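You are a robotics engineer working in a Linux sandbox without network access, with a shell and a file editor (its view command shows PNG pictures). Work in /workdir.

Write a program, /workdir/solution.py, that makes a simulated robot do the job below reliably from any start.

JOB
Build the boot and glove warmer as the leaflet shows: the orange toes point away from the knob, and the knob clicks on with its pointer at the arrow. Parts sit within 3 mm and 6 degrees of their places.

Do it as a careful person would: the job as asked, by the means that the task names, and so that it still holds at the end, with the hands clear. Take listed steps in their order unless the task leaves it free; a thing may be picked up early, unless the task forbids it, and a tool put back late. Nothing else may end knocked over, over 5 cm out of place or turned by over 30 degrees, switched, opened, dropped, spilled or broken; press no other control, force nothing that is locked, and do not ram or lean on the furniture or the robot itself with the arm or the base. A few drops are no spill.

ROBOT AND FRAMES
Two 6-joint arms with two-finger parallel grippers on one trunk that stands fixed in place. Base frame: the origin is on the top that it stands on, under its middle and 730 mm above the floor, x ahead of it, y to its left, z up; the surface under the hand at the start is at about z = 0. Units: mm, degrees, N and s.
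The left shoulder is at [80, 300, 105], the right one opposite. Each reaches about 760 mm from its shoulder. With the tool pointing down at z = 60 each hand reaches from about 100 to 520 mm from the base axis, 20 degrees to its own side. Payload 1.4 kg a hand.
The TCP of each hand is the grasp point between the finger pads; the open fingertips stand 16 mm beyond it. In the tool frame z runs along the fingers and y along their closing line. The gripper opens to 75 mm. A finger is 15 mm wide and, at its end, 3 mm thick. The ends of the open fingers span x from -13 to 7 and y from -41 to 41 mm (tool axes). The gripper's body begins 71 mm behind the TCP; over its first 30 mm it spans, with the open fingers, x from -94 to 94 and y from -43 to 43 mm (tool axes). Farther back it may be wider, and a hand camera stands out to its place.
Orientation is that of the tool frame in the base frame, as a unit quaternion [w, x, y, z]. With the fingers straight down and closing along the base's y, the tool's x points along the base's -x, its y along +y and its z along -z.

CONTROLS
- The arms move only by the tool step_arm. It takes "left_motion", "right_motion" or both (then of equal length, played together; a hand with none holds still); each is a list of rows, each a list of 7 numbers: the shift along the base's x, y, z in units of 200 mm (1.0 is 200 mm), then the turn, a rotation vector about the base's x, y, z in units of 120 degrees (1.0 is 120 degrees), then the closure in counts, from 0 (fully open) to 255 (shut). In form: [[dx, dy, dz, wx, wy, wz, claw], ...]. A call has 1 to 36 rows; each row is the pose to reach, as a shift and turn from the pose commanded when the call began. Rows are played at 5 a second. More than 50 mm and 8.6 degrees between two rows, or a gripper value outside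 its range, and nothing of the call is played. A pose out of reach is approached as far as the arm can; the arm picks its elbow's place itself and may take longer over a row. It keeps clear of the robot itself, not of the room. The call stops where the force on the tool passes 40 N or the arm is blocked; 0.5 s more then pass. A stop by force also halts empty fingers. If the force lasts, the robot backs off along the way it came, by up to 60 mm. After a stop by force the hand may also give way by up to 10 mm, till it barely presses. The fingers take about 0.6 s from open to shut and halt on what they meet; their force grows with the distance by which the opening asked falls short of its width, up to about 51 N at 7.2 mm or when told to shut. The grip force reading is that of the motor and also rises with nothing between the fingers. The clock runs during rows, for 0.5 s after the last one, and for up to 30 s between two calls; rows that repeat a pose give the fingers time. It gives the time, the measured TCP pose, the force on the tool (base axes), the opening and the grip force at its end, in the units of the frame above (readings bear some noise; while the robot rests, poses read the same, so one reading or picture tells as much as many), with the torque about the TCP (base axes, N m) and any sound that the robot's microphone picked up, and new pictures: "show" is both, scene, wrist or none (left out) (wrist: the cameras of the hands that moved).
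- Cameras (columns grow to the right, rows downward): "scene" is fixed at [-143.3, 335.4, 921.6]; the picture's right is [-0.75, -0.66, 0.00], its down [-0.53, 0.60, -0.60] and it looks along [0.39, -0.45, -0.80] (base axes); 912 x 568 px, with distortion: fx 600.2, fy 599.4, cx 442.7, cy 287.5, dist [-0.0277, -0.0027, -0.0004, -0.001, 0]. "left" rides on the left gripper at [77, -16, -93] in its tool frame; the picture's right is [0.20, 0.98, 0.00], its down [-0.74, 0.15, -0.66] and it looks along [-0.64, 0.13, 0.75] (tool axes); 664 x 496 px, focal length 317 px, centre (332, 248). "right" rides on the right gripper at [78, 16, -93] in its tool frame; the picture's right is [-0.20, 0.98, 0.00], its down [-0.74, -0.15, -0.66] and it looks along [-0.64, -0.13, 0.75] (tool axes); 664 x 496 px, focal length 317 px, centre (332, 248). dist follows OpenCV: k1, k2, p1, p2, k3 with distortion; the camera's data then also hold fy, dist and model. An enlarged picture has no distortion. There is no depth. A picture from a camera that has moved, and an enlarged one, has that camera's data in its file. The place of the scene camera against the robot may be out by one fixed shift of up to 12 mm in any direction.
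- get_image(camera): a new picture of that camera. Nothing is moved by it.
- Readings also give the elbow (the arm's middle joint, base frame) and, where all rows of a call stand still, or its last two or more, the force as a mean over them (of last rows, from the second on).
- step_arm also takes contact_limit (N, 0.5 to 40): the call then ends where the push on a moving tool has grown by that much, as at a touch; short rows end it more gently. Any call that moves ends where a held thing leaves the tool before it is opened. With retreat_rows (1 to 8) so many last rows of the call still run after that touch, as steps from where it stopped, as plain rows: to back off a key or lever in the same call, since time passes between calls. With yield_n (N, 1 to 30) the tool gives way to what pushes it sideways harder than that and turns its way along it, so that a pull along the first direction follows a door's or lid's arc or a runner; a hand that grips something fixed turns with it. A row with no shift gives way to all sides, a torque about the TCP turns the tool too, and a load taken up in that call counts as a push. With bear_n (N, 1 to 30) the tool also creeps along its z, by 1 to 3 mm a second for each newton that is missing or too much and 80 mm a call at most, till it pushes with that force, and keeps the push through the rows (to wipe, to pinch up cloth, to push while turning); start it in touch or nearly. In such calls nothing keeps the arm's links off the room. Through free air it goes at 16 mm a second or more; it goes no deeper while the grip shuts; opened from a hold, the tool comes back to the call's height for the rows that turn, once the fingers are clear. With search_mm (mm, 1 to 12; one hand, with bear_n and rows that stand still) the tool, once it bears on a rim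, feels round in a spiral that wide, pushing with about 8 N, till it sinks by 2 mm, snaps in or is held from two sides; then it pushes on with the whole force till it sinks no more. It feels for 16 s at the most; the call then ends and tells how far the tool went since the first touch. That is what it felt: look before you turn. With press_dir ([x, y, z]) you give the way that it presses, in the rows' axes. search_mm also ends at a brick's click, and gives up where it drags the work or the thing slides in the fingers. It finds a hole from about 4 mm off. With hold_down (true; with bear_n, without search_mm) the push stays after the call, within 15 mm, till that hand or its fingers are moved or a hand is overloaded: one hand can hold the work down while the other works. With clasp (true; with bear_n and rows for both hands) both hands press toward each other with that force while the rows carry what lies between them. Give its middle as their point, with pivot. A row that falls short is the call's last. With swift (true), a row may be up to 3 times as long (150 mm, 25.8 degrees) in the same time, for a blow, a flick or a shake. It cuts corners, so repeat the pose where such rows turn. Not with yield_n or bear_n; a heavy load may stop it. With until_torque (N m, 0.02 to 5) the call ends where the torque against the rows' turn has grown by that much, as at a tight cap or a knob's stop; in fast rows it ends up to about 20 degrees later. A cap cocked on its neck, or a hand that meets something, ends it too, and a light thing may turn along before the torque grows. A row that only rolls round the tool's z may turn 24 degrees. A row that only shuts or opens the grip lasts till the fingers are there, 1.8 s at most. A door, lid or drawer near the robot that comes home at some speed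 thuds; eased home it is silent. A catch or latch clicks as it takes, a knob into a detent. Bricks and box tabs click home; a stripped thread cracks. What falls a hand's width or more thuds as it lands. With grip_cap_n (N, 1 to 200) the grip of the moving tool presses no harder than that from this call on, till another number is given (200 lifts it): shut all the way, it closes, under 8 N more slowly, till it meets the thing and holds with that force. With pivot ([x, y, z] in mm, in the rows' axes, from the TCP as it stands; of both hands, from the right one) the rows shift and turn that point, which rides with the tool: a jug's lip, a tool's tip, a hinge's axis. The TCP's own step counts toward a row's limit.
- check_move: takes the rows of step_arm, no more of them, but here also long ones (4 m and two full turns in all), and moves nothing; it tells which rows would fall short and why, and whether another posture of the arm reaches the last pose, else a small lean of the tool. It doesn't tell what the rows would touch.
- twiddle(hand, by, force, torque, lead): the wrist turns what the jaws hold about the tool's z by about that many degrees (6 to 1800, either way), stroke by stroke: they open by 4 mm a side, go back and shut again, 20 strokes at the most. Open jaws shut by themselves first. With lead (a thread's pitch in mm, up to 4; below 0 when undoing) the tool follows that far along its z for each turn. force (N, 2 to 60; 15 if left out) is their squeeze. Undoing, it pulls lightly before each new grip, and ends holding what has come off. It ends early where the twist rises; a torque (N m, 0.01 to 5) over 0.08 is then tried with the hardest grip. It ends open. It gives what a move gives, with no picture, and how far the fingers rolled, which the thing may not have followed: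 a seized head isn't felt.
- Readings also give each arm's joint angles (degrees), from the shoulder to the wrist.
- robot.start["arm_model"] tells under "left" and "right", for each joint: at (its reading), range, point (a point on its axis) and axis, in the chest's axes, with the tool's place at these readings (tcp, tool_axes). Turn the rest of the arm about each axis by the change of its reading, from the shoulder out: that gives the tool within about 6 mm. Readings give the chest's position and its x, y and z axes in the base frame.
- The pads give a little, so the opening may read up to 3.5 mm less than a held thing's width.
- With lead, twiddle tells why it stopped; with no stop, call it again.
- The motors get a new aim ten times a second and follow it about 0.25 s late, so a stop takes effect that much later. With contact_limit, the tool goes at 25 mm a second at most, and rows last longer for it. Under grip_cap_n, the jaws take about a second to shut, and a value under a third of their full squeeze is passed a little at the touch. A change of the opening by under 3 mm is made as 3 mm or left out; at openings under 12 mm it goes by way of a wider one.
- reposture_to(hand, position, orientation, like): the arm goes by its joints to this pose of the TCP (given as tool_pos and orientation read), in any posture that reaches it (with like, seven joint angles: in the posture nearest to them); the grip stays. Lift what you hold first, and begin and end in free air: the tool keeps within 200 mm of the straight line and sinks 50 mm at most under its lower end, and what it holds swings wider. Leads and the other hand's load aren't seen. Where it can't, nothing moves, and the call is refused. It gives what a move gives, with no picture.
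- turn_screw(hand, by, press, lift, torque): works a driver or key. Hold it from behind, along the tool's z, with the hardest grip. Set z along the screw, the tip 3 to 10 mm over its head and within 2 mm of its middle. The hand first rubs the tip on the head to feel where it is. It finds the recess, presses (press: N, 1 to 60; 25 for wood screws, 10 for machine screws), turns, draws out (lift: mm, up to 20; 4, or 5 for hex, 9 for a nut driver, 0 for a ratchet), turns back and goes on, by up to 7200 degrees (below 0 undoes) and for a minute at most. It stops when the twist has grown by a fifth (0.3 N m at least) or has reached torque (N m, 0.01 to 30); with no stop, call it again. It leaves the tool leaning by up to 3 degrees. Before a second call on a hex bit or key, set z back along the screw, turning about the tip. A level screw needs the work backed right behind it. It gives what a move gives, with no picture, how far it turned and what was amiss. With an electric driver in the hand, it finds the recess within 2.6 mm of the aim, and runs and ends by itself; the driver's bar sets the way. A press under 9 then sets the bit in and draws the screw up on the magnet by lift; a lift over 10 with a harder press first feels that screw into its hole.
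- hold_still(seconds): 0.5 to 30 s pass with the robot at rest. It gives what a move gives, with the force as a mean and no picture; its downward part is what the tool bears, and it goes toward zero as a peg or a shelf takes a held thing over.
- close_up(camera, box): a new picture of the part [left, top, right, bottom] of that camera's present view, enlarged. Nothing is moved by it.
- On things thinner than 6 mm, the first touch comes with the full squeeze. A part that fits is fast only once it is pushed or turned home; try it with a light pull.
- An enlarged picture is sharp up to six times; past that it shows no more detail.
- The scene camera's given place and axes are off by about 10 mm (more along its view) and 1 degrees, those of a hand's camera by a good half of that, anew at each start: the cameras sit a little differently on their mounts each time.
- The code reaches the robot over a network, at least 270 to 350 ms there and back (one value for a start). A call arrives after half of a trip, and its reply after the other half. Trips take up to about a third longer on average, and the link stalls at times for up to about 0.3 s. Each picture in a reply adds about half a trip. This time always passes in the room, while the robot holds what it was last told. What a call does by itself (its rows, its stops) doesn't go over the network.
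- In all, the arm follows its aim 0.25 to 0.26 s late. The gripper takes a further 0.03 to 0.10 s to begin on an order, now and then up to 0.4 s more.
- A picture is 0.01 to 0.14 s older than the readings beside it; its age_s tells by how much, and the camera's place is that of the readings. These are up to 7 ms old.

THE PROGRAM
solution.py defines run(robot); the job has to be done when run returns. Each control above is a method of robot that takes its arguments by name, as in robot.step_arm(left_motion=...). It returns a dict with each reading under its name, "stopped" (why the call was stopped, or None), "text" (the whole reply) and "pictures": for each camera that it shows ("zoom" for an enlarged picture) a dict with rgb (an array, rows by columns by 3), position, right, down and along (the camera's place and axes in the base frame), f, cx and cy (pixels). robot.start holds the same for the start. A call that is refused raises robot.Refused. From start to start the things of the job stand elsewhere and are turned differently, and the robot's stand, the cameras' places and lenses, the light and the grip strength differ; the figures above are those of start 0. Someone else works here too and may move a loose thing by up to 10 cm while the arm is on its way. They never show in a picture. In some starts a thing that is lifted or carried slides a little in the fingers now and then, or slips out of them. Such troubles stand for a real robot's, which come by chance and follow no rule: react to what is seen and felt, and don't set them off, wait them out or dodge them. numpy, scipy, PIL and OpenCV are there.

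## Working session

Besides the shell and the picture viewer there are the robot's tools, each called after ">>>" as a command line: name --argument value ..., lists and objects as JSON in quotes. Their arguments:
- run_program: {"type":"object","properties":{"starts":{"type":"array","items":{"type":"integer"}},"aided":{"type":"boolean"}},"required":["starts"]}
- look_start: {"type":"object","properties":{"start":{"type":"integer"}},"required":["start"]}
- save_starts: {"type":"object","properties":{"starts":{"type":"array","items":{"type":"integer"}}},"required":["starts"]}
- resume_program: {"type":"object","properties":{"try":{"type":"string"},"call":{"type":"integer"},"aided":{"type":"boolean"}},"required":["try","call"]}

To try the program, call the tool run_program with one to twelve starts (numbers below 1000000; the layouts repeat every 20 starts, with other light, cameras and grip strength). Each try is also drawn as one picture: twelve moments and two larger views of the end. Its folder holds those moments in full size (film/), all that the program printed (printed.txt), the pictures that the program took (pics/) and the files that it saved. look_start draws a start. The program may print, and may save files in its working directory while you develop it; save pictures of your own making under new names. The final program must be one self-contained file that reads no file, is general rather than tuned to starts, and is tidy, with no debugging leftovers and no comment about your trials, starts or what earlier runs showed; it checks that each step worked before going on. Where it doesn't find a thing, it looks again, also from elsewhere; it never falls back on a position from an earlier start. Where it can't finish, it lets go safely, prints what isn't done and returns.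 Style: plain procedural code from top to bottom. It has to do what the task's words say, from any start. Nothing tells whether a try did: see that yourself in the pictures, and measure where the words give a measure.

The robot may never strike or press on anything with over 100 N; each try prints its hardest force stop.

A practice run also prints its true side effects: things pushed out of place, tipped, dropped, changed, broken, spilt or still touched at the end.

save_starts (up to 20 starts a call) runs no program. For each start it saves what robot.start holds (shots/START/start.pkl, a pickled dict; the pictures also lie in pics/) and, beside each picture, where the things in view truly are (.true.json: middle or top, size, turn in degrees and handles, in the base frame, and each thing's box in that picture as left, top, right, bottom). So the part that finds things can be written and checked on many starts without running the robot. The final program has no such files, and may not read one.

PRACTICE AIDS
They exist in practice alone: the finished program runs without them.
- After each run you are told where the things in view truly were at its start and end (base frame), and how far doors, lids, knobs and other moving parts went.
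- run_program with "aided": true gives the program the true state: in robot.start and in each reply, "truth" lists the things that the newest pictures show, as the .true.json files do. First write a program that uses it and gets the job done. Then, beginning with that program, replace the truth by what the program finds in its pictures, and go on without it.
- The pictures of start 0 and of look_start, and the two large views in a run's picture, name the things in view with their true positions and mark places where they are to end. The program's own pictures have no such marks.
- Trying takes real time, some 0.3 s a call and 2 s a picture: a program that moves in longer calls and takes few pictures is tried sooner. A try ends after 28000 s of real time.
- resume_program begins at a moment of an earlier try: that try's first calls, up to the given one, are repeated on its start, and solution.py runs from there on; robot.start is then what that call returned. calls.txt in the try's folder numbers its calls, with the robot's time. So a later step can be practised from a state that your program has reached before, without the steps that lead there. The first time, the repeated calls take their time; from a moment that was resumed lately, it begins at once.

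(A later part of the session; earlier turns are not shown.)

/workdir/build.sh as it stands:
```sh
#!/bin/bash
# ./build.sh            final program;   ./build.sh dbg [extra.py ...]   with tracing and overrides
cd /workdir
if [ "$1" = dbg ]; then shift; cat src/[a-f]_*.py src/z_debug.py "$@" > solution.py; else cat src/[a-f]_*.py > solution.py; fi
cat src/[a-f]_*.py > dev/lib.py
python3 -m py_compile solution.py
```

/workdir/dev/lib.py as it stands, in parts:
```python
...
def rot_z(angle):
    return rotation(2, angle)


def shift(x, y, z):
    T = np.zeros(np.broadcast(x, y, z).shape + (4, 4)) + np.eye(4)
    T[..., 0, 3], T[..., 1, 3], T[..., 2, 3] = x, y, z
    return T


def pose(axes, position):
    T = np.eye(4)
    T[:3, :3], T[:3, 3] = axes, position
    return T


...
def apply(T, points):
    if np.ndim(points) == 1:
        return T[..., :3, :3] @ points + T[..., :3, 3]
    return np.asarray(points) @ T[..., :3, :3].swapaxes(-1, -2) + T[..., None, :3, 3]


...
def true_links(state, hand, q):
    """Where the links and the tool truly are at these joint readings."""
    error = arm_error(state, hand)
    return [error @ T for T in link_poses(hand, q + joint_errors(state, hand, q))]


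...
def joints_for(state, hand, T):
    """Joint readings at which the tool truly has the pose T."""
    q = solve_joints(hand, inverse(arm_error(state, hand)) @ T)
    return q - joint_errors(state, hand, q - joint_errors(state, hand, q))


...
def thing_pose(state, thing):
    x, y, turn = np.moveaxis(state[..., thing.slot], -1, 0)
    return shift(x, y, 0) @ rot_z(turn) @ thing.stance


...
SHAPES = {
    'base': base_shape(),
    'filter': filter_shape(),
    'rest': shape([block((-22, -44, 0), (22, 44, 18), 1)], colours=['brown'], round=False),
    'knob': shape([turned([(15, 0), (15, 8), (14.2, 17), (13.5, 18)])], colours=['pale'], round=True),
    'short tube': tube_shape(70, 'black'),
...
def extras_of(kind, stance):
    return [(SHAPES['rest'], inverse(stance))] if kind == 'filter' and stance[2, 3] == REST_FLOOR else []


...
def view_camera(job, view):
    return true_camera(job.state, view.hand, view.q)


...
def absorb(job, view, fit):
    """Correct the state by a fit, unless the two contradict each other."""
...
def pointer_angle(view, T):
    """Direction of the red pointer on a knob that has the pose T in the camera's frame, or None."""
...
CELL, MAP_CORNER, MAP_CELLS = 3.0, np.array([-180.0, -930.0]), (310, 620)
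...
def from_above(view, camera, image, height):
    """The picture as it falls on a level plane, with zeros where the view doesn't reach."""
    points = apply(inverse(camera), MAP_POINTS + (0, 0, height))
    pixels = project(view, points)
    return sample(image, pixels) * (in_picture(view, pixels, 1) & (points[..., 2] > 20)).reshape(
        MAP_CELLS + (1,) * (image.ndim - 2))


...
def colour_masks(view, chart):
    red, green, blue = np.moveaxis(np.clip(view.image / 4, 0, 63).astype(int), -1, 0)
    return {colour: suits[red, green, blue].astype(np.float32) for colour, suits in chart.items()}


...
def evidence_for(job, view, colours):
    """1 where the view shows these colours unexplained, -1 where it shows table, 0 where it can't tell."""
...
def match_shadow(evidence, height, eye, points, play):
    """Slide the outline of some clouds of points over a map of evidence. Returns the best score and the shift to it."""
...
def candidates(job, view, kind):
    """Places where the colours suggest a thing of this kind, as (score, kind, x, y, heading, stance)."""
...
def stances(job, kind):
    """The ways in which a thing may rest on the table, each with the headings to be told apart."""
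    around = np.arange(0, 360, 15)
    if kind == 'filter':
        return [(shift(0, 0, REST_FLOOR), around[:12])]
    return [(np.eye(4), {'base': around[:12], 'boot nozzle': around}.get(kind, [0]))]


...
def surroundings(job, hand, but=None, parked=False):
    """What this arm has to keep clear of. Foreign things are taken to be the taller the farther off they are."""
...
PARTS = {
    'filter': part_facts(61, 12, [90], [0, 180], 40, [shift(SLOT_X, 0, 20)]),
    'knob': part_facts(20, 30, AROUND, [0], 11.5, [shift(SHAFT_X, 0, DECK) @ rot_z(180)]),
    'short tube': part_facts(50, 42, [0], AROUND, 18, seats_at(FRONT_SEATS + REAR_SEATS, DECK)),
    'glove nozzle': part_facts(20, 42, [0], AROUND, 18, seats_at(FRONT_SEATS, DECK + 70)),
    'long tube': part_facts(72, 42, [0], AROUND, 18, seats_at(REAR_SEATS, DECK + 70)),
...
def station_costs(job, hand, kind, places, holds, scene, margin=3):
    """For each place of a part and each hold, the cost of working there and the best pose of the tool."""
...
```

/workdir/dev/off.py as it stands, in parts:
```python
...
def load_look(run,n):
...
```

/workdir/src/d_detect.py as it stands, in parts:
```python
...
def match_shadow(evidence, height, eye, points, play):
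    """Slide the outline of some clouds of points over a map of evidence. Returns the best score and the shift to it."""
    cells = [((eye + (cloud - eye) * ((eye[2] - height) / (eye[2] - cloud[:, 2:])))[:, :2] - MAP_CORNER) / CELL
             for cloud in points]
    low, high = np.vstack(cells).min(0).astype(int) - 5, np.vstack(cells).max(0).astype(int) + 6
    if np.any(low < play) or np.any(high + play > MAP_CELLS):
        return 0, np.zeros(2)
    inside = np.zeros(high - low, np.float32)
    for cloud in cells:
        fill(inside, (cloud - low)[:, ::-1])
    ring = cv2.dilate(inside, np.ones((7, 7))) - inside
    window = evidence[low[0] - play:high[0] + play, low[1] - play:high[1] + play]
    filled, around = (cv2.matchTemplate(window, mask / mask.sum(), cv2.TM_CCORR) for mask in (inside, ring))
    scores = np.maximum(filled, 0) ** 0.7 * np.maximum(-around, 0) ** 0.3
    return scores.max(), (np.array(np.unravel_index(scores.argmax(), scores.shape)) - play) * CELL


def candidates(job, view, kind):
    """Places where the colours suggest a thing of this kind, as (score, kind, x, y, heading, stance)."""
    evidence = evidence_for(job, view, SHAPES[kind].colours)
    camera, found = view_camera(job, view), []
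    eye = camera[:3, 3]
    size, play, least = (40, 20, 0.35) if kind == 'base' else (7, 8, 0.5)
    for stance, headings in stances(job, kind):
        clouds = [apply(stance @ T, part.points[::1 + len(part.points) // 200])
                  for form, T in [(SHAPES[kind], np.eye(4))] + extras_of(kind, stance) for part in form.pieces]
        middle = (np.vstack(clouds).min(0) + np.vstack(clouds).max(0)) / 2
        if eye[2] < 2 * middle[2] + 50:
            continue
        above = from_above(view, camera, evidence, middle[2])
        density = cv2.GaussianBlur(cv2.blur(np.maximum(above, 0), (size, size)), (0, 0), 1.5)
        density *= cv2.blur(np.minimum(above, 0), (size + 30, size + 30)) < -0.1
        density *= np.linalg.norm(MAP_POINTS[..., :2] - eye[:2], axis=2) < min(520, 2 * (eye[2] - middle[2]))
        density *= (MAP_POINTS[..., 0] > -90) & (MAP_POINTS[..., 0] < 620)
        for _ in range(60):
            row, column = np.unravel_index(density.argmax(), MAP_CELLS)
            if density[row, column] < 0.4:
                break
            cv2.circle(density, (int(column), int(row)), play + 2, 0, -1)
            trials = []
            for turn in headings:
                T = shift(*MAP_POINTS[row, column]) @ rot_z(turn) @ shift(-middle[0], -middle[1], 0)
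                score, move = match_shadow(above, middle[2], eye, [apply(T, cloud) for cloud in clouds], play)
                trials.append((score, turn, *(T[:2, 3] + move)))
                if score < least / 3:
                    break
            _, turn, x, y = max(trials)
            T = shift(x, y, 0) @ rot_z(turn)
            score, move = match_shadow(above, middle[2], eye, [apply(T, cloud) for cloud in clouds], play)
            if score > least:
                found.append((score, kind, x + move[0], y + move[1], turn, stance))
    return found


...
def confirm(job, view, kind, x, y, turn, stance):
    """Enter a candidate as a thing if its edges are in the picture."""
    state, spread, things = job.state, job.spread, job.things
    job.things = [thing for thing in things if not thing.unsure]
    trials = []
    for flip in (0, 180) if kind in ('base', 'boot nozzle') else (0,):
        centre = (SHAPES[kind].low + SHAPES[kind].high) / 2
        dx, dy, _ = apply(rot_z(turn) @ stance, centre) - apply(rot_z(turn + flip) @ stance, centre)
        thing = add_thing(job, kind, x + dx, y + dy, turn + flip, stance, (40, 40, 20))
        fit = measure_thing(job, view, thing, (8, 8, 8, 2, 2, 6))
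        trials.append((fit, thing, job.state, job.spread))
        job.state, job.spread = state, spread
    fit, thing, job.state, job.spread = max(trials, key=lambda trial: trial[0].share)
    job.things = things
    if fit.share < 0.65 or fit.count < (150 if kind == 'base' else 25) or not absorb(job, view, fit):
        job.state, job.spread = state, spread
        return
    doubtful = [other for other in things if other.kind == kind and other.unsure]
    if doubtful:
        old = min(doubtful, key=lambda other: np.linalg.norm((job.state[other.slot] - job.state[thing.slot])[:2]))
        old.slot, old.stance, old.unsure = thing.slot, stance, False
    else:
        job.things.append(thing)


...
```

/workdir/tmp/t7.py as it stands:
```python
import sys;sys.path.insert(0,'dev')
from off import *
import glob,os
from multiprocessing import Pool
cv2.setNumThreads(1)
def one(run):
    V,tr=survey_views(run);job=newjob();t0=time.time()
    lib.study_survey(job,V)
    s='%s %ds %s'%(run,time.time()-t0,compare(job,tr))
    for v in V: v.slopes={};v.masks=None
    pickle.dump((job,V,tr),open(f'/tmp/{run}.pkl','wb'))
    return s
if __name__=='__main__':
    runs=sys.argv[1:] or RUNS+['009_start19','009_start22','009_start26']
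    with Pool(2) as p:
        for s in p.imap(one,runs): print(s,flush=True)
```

View /workdir/tmp/a.png

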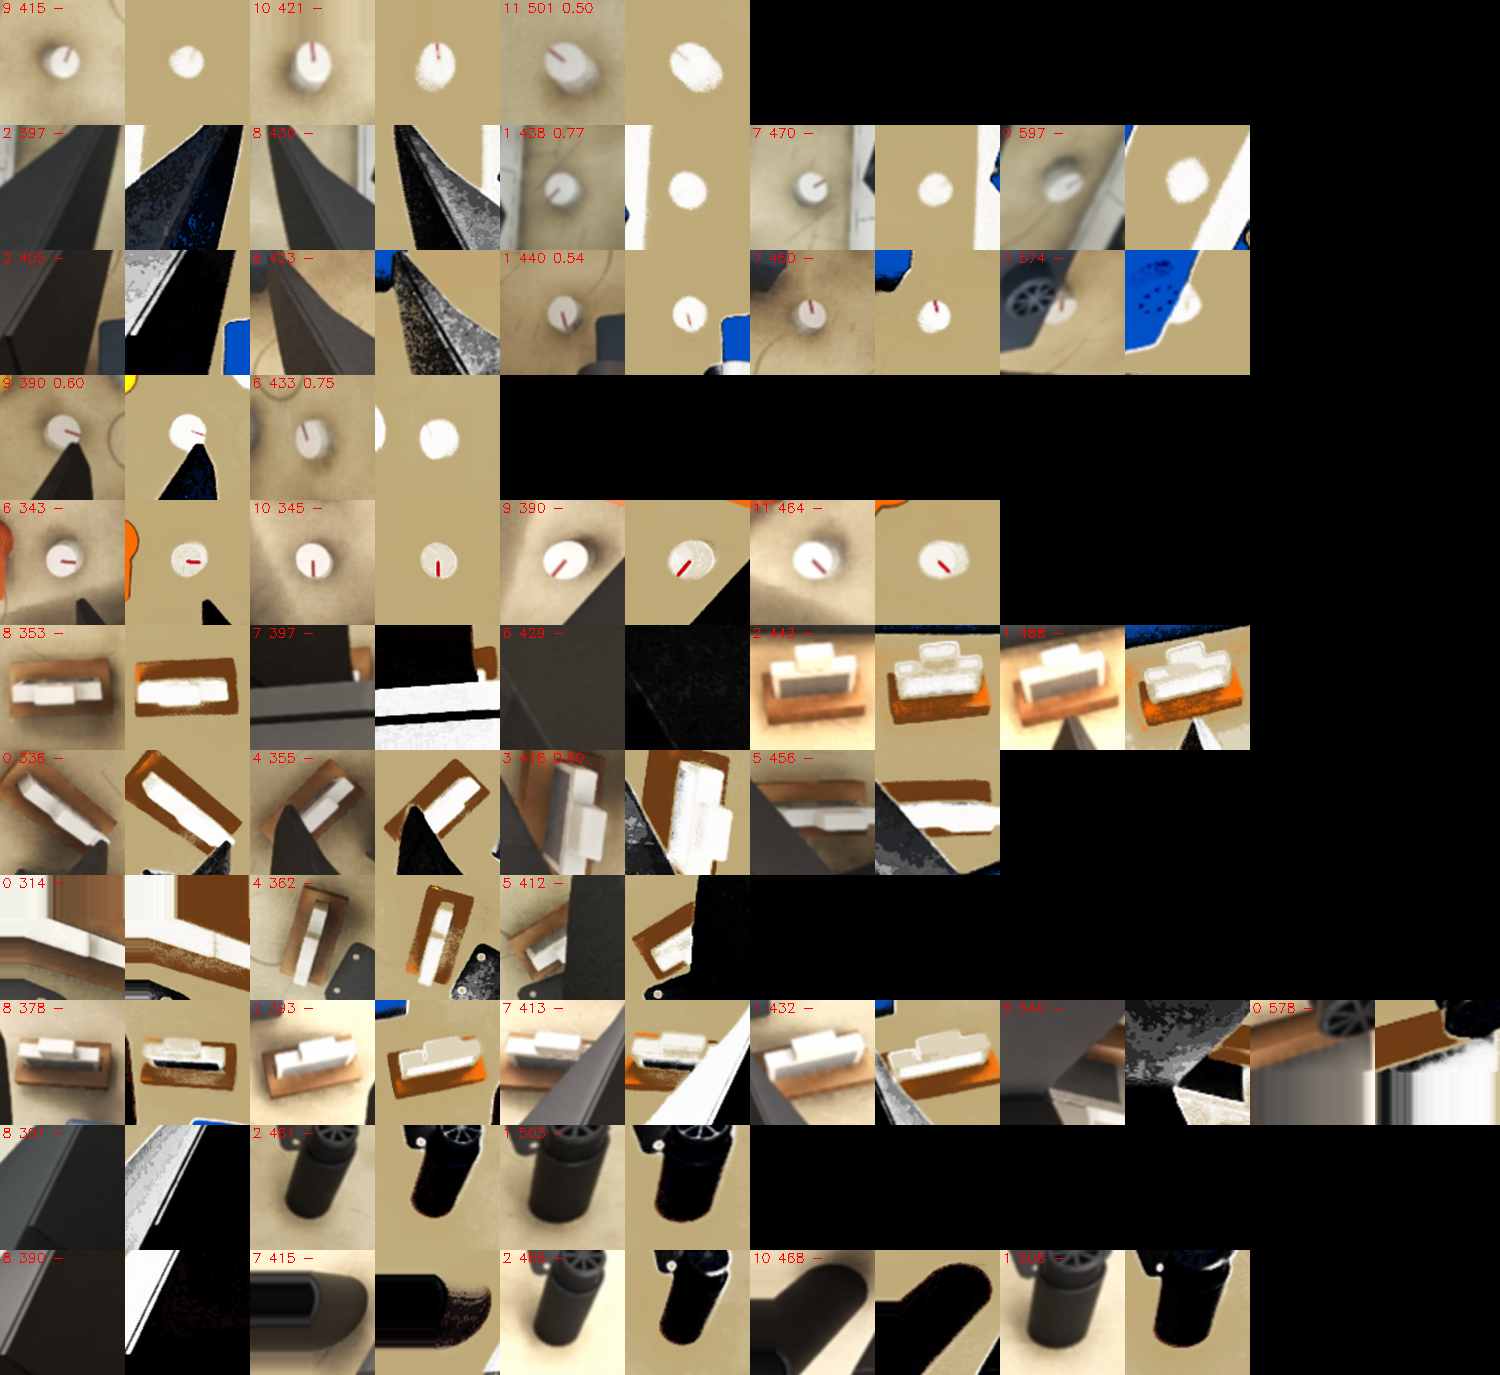

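```bash
cd /workdir && cat > tmp/t9.py <<'EOF'
import sys;sys.path.insert(0,'dev')
from off import *
rows=[]
for a in sys.argv[1:]:
    run,kind,x,y,i=a.split(':');job,V,tr=pickle.load(open(f'/tmp/{run}.pkl','rb'));v=V[int(i)];v.masks=colour_masks(v,job.charts[v.hand])
    b=[p for p in map(true_part,tr) if p and p.kind=='base'][0];bt=[t for t in job.things if t.kind=='base'][0]
    c=np.array([float(x),float(y)])+job.state[bt.slot][:2]-b.pose[:2,3]
    ev=evidence_for(job,v,SHAPES[kind].colours);cam=view_camera(job,v);eye=cam[:3,3]
    stance,heads=stances(job,kind)[0]
    clouds=[apply(stance@T,part.points[::1+len(part.points)//200]) for form,T in [(SHAPES[kind],np.eye(4))]+extras_of(kind,stance) for part in form.pieces]
    mid=(np.vstack(clouds).min(0)+np.vstack(clouds).max(0))/2
    ab=from_above(v,cam,ev,mid[2]);r,cc=((c-MAP_CORNER)/CELL).astype(int)
    print(a,[round(float(match_shadow(ab,mid[2],eye,[apply(shift(*c,0)@rot_z(h),cl) for cl in clouds],8)[0]),2) for h in heads],len(candidates(job,v,kind)))
    d=cv2.GaussianBlur(cv2.blur(np.maximum(ab,0),(7,7)),(0,0),1.5);print('  dens',d[r-5:r+6,cc-5:cc+6].max(),'n>',(d>d[r-5:r+6,cc-5:cc+6].max()-.01).sum())
    rows.append(cv2.resize(((ab[r-30:r+30,cc-30:cc+30]+1)*127).clip(0,255).astype('u1'),None,fx=3,fy=3,interpolation=0))
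cv2.imwrite('tmp/a.png',np.hstack(rows))
EOF
python3 tmp/t9.py "006_start23:knob:281:-669:9" "006_start27:knob:368:25:7" "009_start26:knob:250:-415:6" "006_start31:filter:211:-152:8" "006_start35:filter:197:391:0" "009_start22:filter:82:436:4" "009_start26:filter:162:-15:8" "009_start26:filter:162:-15:2"
```

```text
006_start23:knob:281:-669:9 [0.39] 0
  dens 0.6206311 n> 2193
006_start27:knob:368:25:7 [0.51] 0
  dens 0.7009577 n> 7065
009_start26:knob:250:-415:6 [0.18] 0
  dens 0.30156037 n> 5230
006_start31:filter:211:-152:8 [0.0, 0.0, 0.0, 0.19, 0.3, 0.42, 0.63, 0.57, 0.42, 0.29, 0.1, 0.0] 0
  dens 0.78134894 n> 4667
006_start35:filter:197:391:0 [0.16, 0.17, 0.25, 0.37, 0.57, 0.65, 0.5, 0.37, 0.26, 0.06, 0.0, 0.12] 0
  dens 0.8541362 n> 1159
009_start22:filter:82:436:4 [0.11, 0.04, 0.0, 0.0, 0.0, 0.18, 0.37, 0.47, 0.34, 0.21, 0.11, 0.11] 0
  dens 0.6386033 n> 1485
009_start26:filter:162:-15:8 [0.0, 0.0, 0.0, 0.0, 0.07, 0.24, 0.45, 0.36, 0.22, 0.11, 0.0, 0.0] 0
  dens 0.6013461 n> 5915
009_start26:filter:162:-15:2 [0.0, 0.0, 0.0, 0.0, 0.11, 0.22, 0.39, 0.33, 0.2, 0.08, 0.0, 0.0] 0
  dens 0.65368986 n> 4682
```

View /workdir/tmp/a.png

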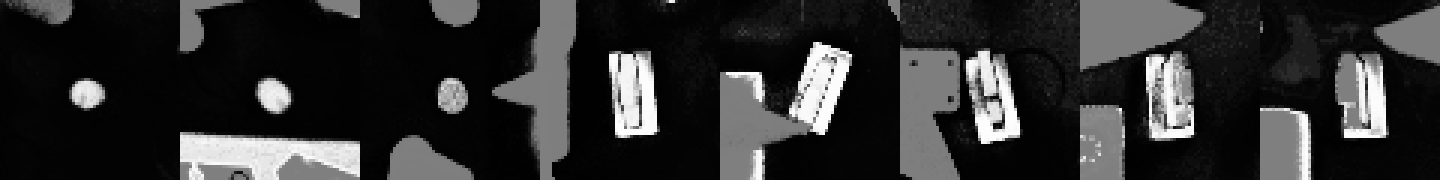

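```bash
cd /workdir && python3 - <<'EOF'
s=open('src/d_detect.py').read()
s=s.replace('''    ring = cv2.dilate(inside, np.ones((7, 7))) - inside
    window = evidence[low[0] - play:high[0] + play, low[1] - play:high[1] + play]
    filled, around = (cv2.matchTemplate(window, mask / mask.sum(), cv2.TM_CCORR) for mask in (inside, ring))
''','''    ring = cv2.dilate(inside, np.ones((7, 7))) - inside
    inside = cv2.erode(inside, np.ones((2, 2)))
    window = evidence[low[0] - play:high[0] + play, low[1] - play:high[1] + play]
    filled = cv2.matchTemplate(np.maximum(window, window / 2), inside / inside.sum(), cv2.TM_CCORR)
    around = cv2.matchTemplate(window, ring / ring.sum(), cv2.TM_CCORR)
''')
s=s.replace("size, play, least = (40, 20, 0.35) if kind == 'base' else (7, 8, 0.5)","size, play = (40, 20) if kind == 'base' else (7, 8)\n    least = {'base': 0.35, 'filter': 0.35, 'knob': 0.25}.get(kind, 0.5)")
s=s.replace("density *= cv2.blur(np.minimum(above, 0), (size + 30, size + 30)) < -0.1","density *= np.sqrt(np.maximum(cv2.blur(np.maximum(-above, 0), (size + 30, size + 30)) - 0.1, 0))")
s=s.replace("if density[row, column] < 0.4:","if density[row, column] < 0.18:")
s=s.replace('''                if score < least / 3:
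                    break
''','')
s=s.replace("for _ in range(60):\n            row, column","for _ in range(40):\n            row, column")
s=s.replace('''    if fit.share < 0.65 or fit.count < (150 if kind == 'base' else 25) or not absorb(job, view, fit):
''','''    sound = fit.share > 0.65 and fit.count > {'base': 150, 'knob': 16}.get(kind, 25)
    if not sound or kind == 'knob' and pointer_angle(view, fit.pose) is None or not absorb(job, view, fit):
''')
open('src/d_detect.py','w').write(s)
EOF
./build.sh dbg; OMP_NUM_THREADS=1 OPENBLAS_NUM_THREADS=1 python3 tmp/t7.py
```

```text
006_start23 13s  sh:8 sh:8 sh:8 sh:8 lo?:7 bo:5/2 gl:4 lo:6 bo:6/-1 gl:8 fi:6/1 kn:9 ba:7/-0
006_start24 9s  sh:9 sh:9 sh:10 sh:8 lo:9 gl:8 lo:8 bo:9/-1 gl:9 MISS[filter [205. 241.]] kn:10 ba:8/0 bo:6/0 FALSE[filter [565.6  59.2   0.6]]
006_start27 15s  sh:6 sh:5 sh?:2 sh:0 lo:11 bo:8/1 gl:8 lo:2 bo:1/-0 gl:1 fi:6/1 kn:4 ba:5/1
006_start31 12s  sh:6 sh:7 sh:8 sh:8 lo:6 bo:3/2 gl:5 lo:5 bo:4/-1 gl:3 fi:4/0 kn:6 ba:5/-0
006_start35 10s  sh:2 sh:2 sh:8 sh:1 lo:3 bo:2/0 gl:3 lo:2 bo:9/1 gl:3 fi:3/1 kn:1 ba:3/0
006_start38 12s  sh:6 sh:2 sh:5 sh:8 lo:5 bo:7/-1 gl:4 lo:6 bo:4/0 gl:4 fi:6/0 kn:5 ba:5/0
006_start19 11s  sh:6 sh:10 sh:16 sh:14 lo:8 MISS[boot nozzle [-12.4 161.3]] gl:6 lo:10 bo:14/2 gl:10 fi:9/-1 kn:14 ba:11/-0 FALSE[boot nozzle [ 423.1 -284.   461.9]]
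006_start0 10s  sh:3 sh:3 sh:11 sh:9 lo:2 bo:3/0 gl:1 lo:9 bo:10/1 gl:8 fi:2/1 kn:10 ba:4/1
009_start19 11s  sh:8 sh:11 sh:12 sh:11 lo:10 bo:11/-1 gl:9 lo:9 bo:10/3 gl?:9 fi:10/-0 kn:10 ba:10/-0
009_start22 10s  sh:1 sh:2 sh:2 sh:2 lo:0 bo:1/1 gl:3 lo:2 bo:3/-1 gl:0 fi:3/1 kn?:2 ba:1/0
009_start26 10s  sh:4 sh:5 sh:3 sh:1 lo:2 bo:3/0 gl:3 lo:1 bo:2/1 gl?:3 fi:4/1 kn:2 ba:3/0
```

```bash
cd /workdir && tail -22 runs/007_start19/trace.txt | cut -c1-300; python3 - <<'EOF'
import pickle
f=open('runs/007_start19/calls.pkl','rb');L=[]
try:
    while 1: L.append(pickle.load(f))
except EOFError: pass
for n,name,kw,r in L[-2:]:
    print(n,name,[l[:400] for l in r['text'].split('\n') if not l.startswith(('left_','chest','truth'))][:14])
EOF
cat tmp/s1.py | head -50
```

```text
  File "solution.py", line 1584, in run
    _run(robot)
    ~~~~^^^^^^^
  File "solution.py", line 1454, in run
    install(job, kind)
    ~~~~~~~^^^^^^^^^^^
  File "solution.py", line 1429, in install
    pick(job, *choose_pick(job, kind, seats))
    ~~~~^^^^^^^^^^^^^^^^^^^^^^^^^^^^^^^^^^^^^
  File "solution.py", line 1554, in outer
    r = inner(job, *a, **k)
  File "solution.py", line 1314, in pick
    travel(job, hand, joints_for(job.state, hand, shift(0, 0, height) @ planned @ hold))
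    ~~~~~~^^^^^^^^^^^^^^^^^^^^^^^^^^^^^^^^^^^^^^^^^^^^^^^^^^^^^^^^^^^^^^^^^^^^^^^^^^^^^^
  File "solution.py", line 1152, in travel
    follow(job, arm, find_route(job, arm, q)[1:])
    ~~~~~~^^^^^^^^^^^^^^^^^^^^^^^^^^^^^^^^^^^^^^^
  File "solution.py", line 1145, in follow
    raise Trouble(f'the {hand} arm was held up on its way')
<run_path>.Trouble: the right arm was held up on its way

done ['filter', 'knob', 'short tube', 'short tube'] calls 192 looks 52 real 568 s cpu 26
import sys;sys.path.insert(0,'dev')
from vis0 import *
import pickle,re
from scipy.optimize import least_squares
np.set_printoptions(precision=1,suppress=True,linewidth=170)
def ray(i,uv):
    p=pickle.load(open(f'shots/{i}/start.pkl','rb'))['pictures']['scene']
    u=cv2.undistortPoints(np.float32([[uv]]),np.array([[p['f'],0,p['cx']],[0,p['fy'],p['cy']],[0,0,1]]),np.array(p['dist']))[0,0]
    d=campose(p)[:3,:3]@[*u,1];return p['position'],d/np.linalg.norm(d)
def tri(o):
    A=0;b=0
    for i,uv in o:
        c,d=ray(i,uv);M=np.eye(3)-np.outer(d,d);A=A+M;b=b+M@c
    return np.linalg.solve(A,b)
D=pickle.load(open('runs/005_start1/chk.pkl','rb'))
X=[];Y=[]
from collections import Counter
print(Counter(re.sub(r'[-\d.]+','',t.split('(row')[1].split(';')[0]) if '(row' in t else t for Q,t in D))
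for Q,t in D:
    bad=[int(x) for x in re.findall(r'\d+',t.split('(')[0])]
    if bad and 'body' not in t: continue
    n=bad[0] if bad else 31
    if n<=7: continue
    for k in range(max(7,n-3),min(n,30)+1):
        X.append(Q[k-1]);Y.append(k==n)
    if bad and n<28 and n+2 in bad: X.append(Q[n+1]);Y.append(True)
X=np.array(X);Y=np.array(Y);print(len(Y),Y.sum())
F=np.array([frames('right',q) for q in X])
def line(a,b,n): return np.linspace(a,b,n)
def sd(P,a,b):
    a=np.broadcast_to(a,(len(P),3))[:,None];b=np.broadcast_to(b,(len(P),3))[:,None];d=b-a
    t=np.clip(((P-a)*d).sum(-1)/(d*d).sum(-1),0,1);return np.linalg.norm(P-a-t[...,None]*d,axis=-1)
H=[(77,16,-93,14),(50,12,-100,8),(20,6,-108,8)]+[(x,y*s,z,r) for s in(1,-1) for x,y,z,r in[(1,39,11,5),(0,41,-3,7),(-12,41,-2,6),(-2,45,-20,9),(-26,43,-20,8),(-3,47,-42,11),(-25,46,-42,11),(-48,45,-42,10)]]+[(x,y,-78,16) for x in(-2,-40,-78) for y in(-42,0,42)]+[(-44,0,z,32) for z in(-110,-140,-166)]
H=np.array(H,float);W=np.einsum('nij,pj->npi',F[:,6,:3,:3],H[:,:3])+F[:,6,None,:3,3]
def cl(x):
    o=[sd(W,(60,-300,0),(60,-300,x[0]))-x[1],sd(W,F[:,1,:3,3]+F[:,1,:3,0]*x[2],F[:,2,:3,3]+F[:,1,:3,0]*x[3])-x[4],sd(W,(x[10],0,0),(x[10],0,x[5]))-x[6],sd(W,(x[7],0,100),(x[8],0,560))-x[9]]
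    return (np.array(o)-H[:,3]).min(2)
def res(x):
    c=cl(x).min(0);return np.r_[np.where(Y,np.maximum(c+1,0),np.minimum(c-1,0)),(x-x0)*.05]
x0=np.array([50,70,0,0,45,50,45,0,-160,25,0.])
r=least_squares(res,x0,loss='soft_l1');print(r.x);c=cl(r.x)
for j in range(4):
    k=c.argmin(0)==j;print(j,(k&Y).sum(),np.percentile(c[j][k&Y],[50,90,100]),np.percentile(c[j][k&~Y],[0,1,5]))
k=Y&(c.min(0)>8);print(X[k],c[:,k].T)Traceback (most recent call last):
  File "<stdin>", line 2, in <module>
FileNotFoundError: [Errno 2] No such file or directory: 'runs/007_start19/calls.pkl'
```

```bash
cd /workdir; ls runs/007_start19 | grep -v look; grep -n "PICK" runs/007_start19/trace.txt | tail -2; grep -B8 "Traceback" runs/007_start19/trace.txt | cut -c1-260; tail -5 runs/007_start19/calls.txt | cut -c1-300; grep -n "least" src/d_detect.py
```

```text
calls.txt
film
film.png
pics
printed.txt
solution.py
trace.txt
332:CHOOSE_PICK c189 short tube
334:PICK c189 short tube right at [116.6 101.9   0. ] tilt 6
188 378.0 s step_arm
189 379.0 s step_arm
190 380.9 s step_arm
191 384.4 s step_arm
192 385.4 s step_arm
123:    least = {'base': 0.35, 'filter': 0.35, 'knob': 0.25}.get(kind, 0.5)
148:            if score > least:
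```

```bash
cd /workdir && sed -n 330,342p runs/007_start19/trace.txt | cut -c1-330; ls -t runs/007_start19/look*.pkl | head -2; cat > tmp/q1.py <<'EOF'
import sys;sys.path.insert(0,'dev')
from off import *
job,v=load_look('007_start19',52)
job.random=np.random.default_rng(0)
th=[t for t in job.things if t.kind=='short tube']
print([job.state[t.slot] for t in th], job.q)
th=min(th,key=lambda t:np.hypot(*(job.state[t.slot][:2]-(116.6,101.9))))
holds=PARTS['short tube'].holds
c,tools=station_costs(job,'right','short tube',[thing_pose(job.state,th)],holds,surroundings(job,'right',th,parked=True))
print(c.round(1))
for k in np.argsort(c[0])[:3]:
    q=joints_for(job.state,'right',shift(0,0,74)@tools[0,k]);print(k,q);print(np.array([T[:3,3] for T in true_links(job.state,'right',q)]))
EOF
python3 tmp/q1.py
```

```text
 LOOK 52 0.3s seen ['ba', 'bo', 'gl', 'lo', 'lo'] shares 0.80/433 0.00/0 0.00/0 0.68/78 0.81/44 1.00/31 0.92/70 play [ 0.01 -0.05 -0.07  0.11  0.14 -0.08] unsure []
   base [247.4  -2.7  -0.5] est-true [-7.6 -2.7  0. ] true [255.0, 0.0, 39.0] yaw -90.0 tilt 0
CHOOSE_PICK c189 short tube
  (0.2s)
PICK c189 short tube right at [116.6 101.9   0. ] tilt 6
  c190 t380.9 r n2 [212.5 -91.1 217. ]  F [2.  2.  2.7] w 63.5   
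  c191 t384.4 r n13 [117.5  98.8 176.1]  F [-0.5 -2.9 -2.2] w 63.5   
  c192 t385.4 r n2 [118.2  99.8 175.4]  F [-0.6 -4.6 -2.8] w 63.5   
t call last):
  File "solution.py", line 1584, in run
    _run(robot)
    ~~~~^^^^^^^
  File "solution.py", line 1454, in run
runs/007_start19/look052.pkl
runs/007_start19/look051.pkl
[array([117.3, 100.6,  -0. ]), array([116.7, 102. ,   0. ])] {'left': array([-89.9, -15.4,  95.4,  60.2,  89.9,  -0.2]), 'right': array([53.2,  6.2, 87.9, 81.4, 88.4,  8.1])}
[[ inf  inf  inf  inf 21.2 15.7 12.2 12.4 12.9 13.6 13.8 13.9 14.1 14.2 14.  14.5 16.4  inf]]
6 [ 86.9  39.5  49.4  86.4  87.9 -49.1]
[[  64.9 -303.2  101. ]
 [  65.9 -283.2  101.1]
 [  73.  -110.8  300.9]
 [  84.9  133.1  364.3]
 [  85.6  133.1  290.3]
 [  85.6  133.1  290.3]
 [ 116.7  102.   124. ]]
7 [ 85.1  34.2  57.4  79.8  83.3 -50.6]
[[  64.9 -303.2  101. ]
 [  66.5 -283.2  101.1]
 [  77.2 -130.5  316.2]
 [  97.   115.7  367.8]
 [  98.   120.6  294. ]
 [  98.   120.6  294. ]
 [ 116.7  102.   124. ]]
8 [ 83.2  29.6  64.4  73.7  78.5 -52. ]
[[  64.9 -303.2  101. ]
 [  67.2 -283.3  101.1]
 [  80.8 -148.9  327.9]
 [ 109.    98.4  369.2]
 [ 110.7  107.9  295.8]
 [ 110.7  107.9  295.8]
 [ 116.7  102.   124. ]]
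```

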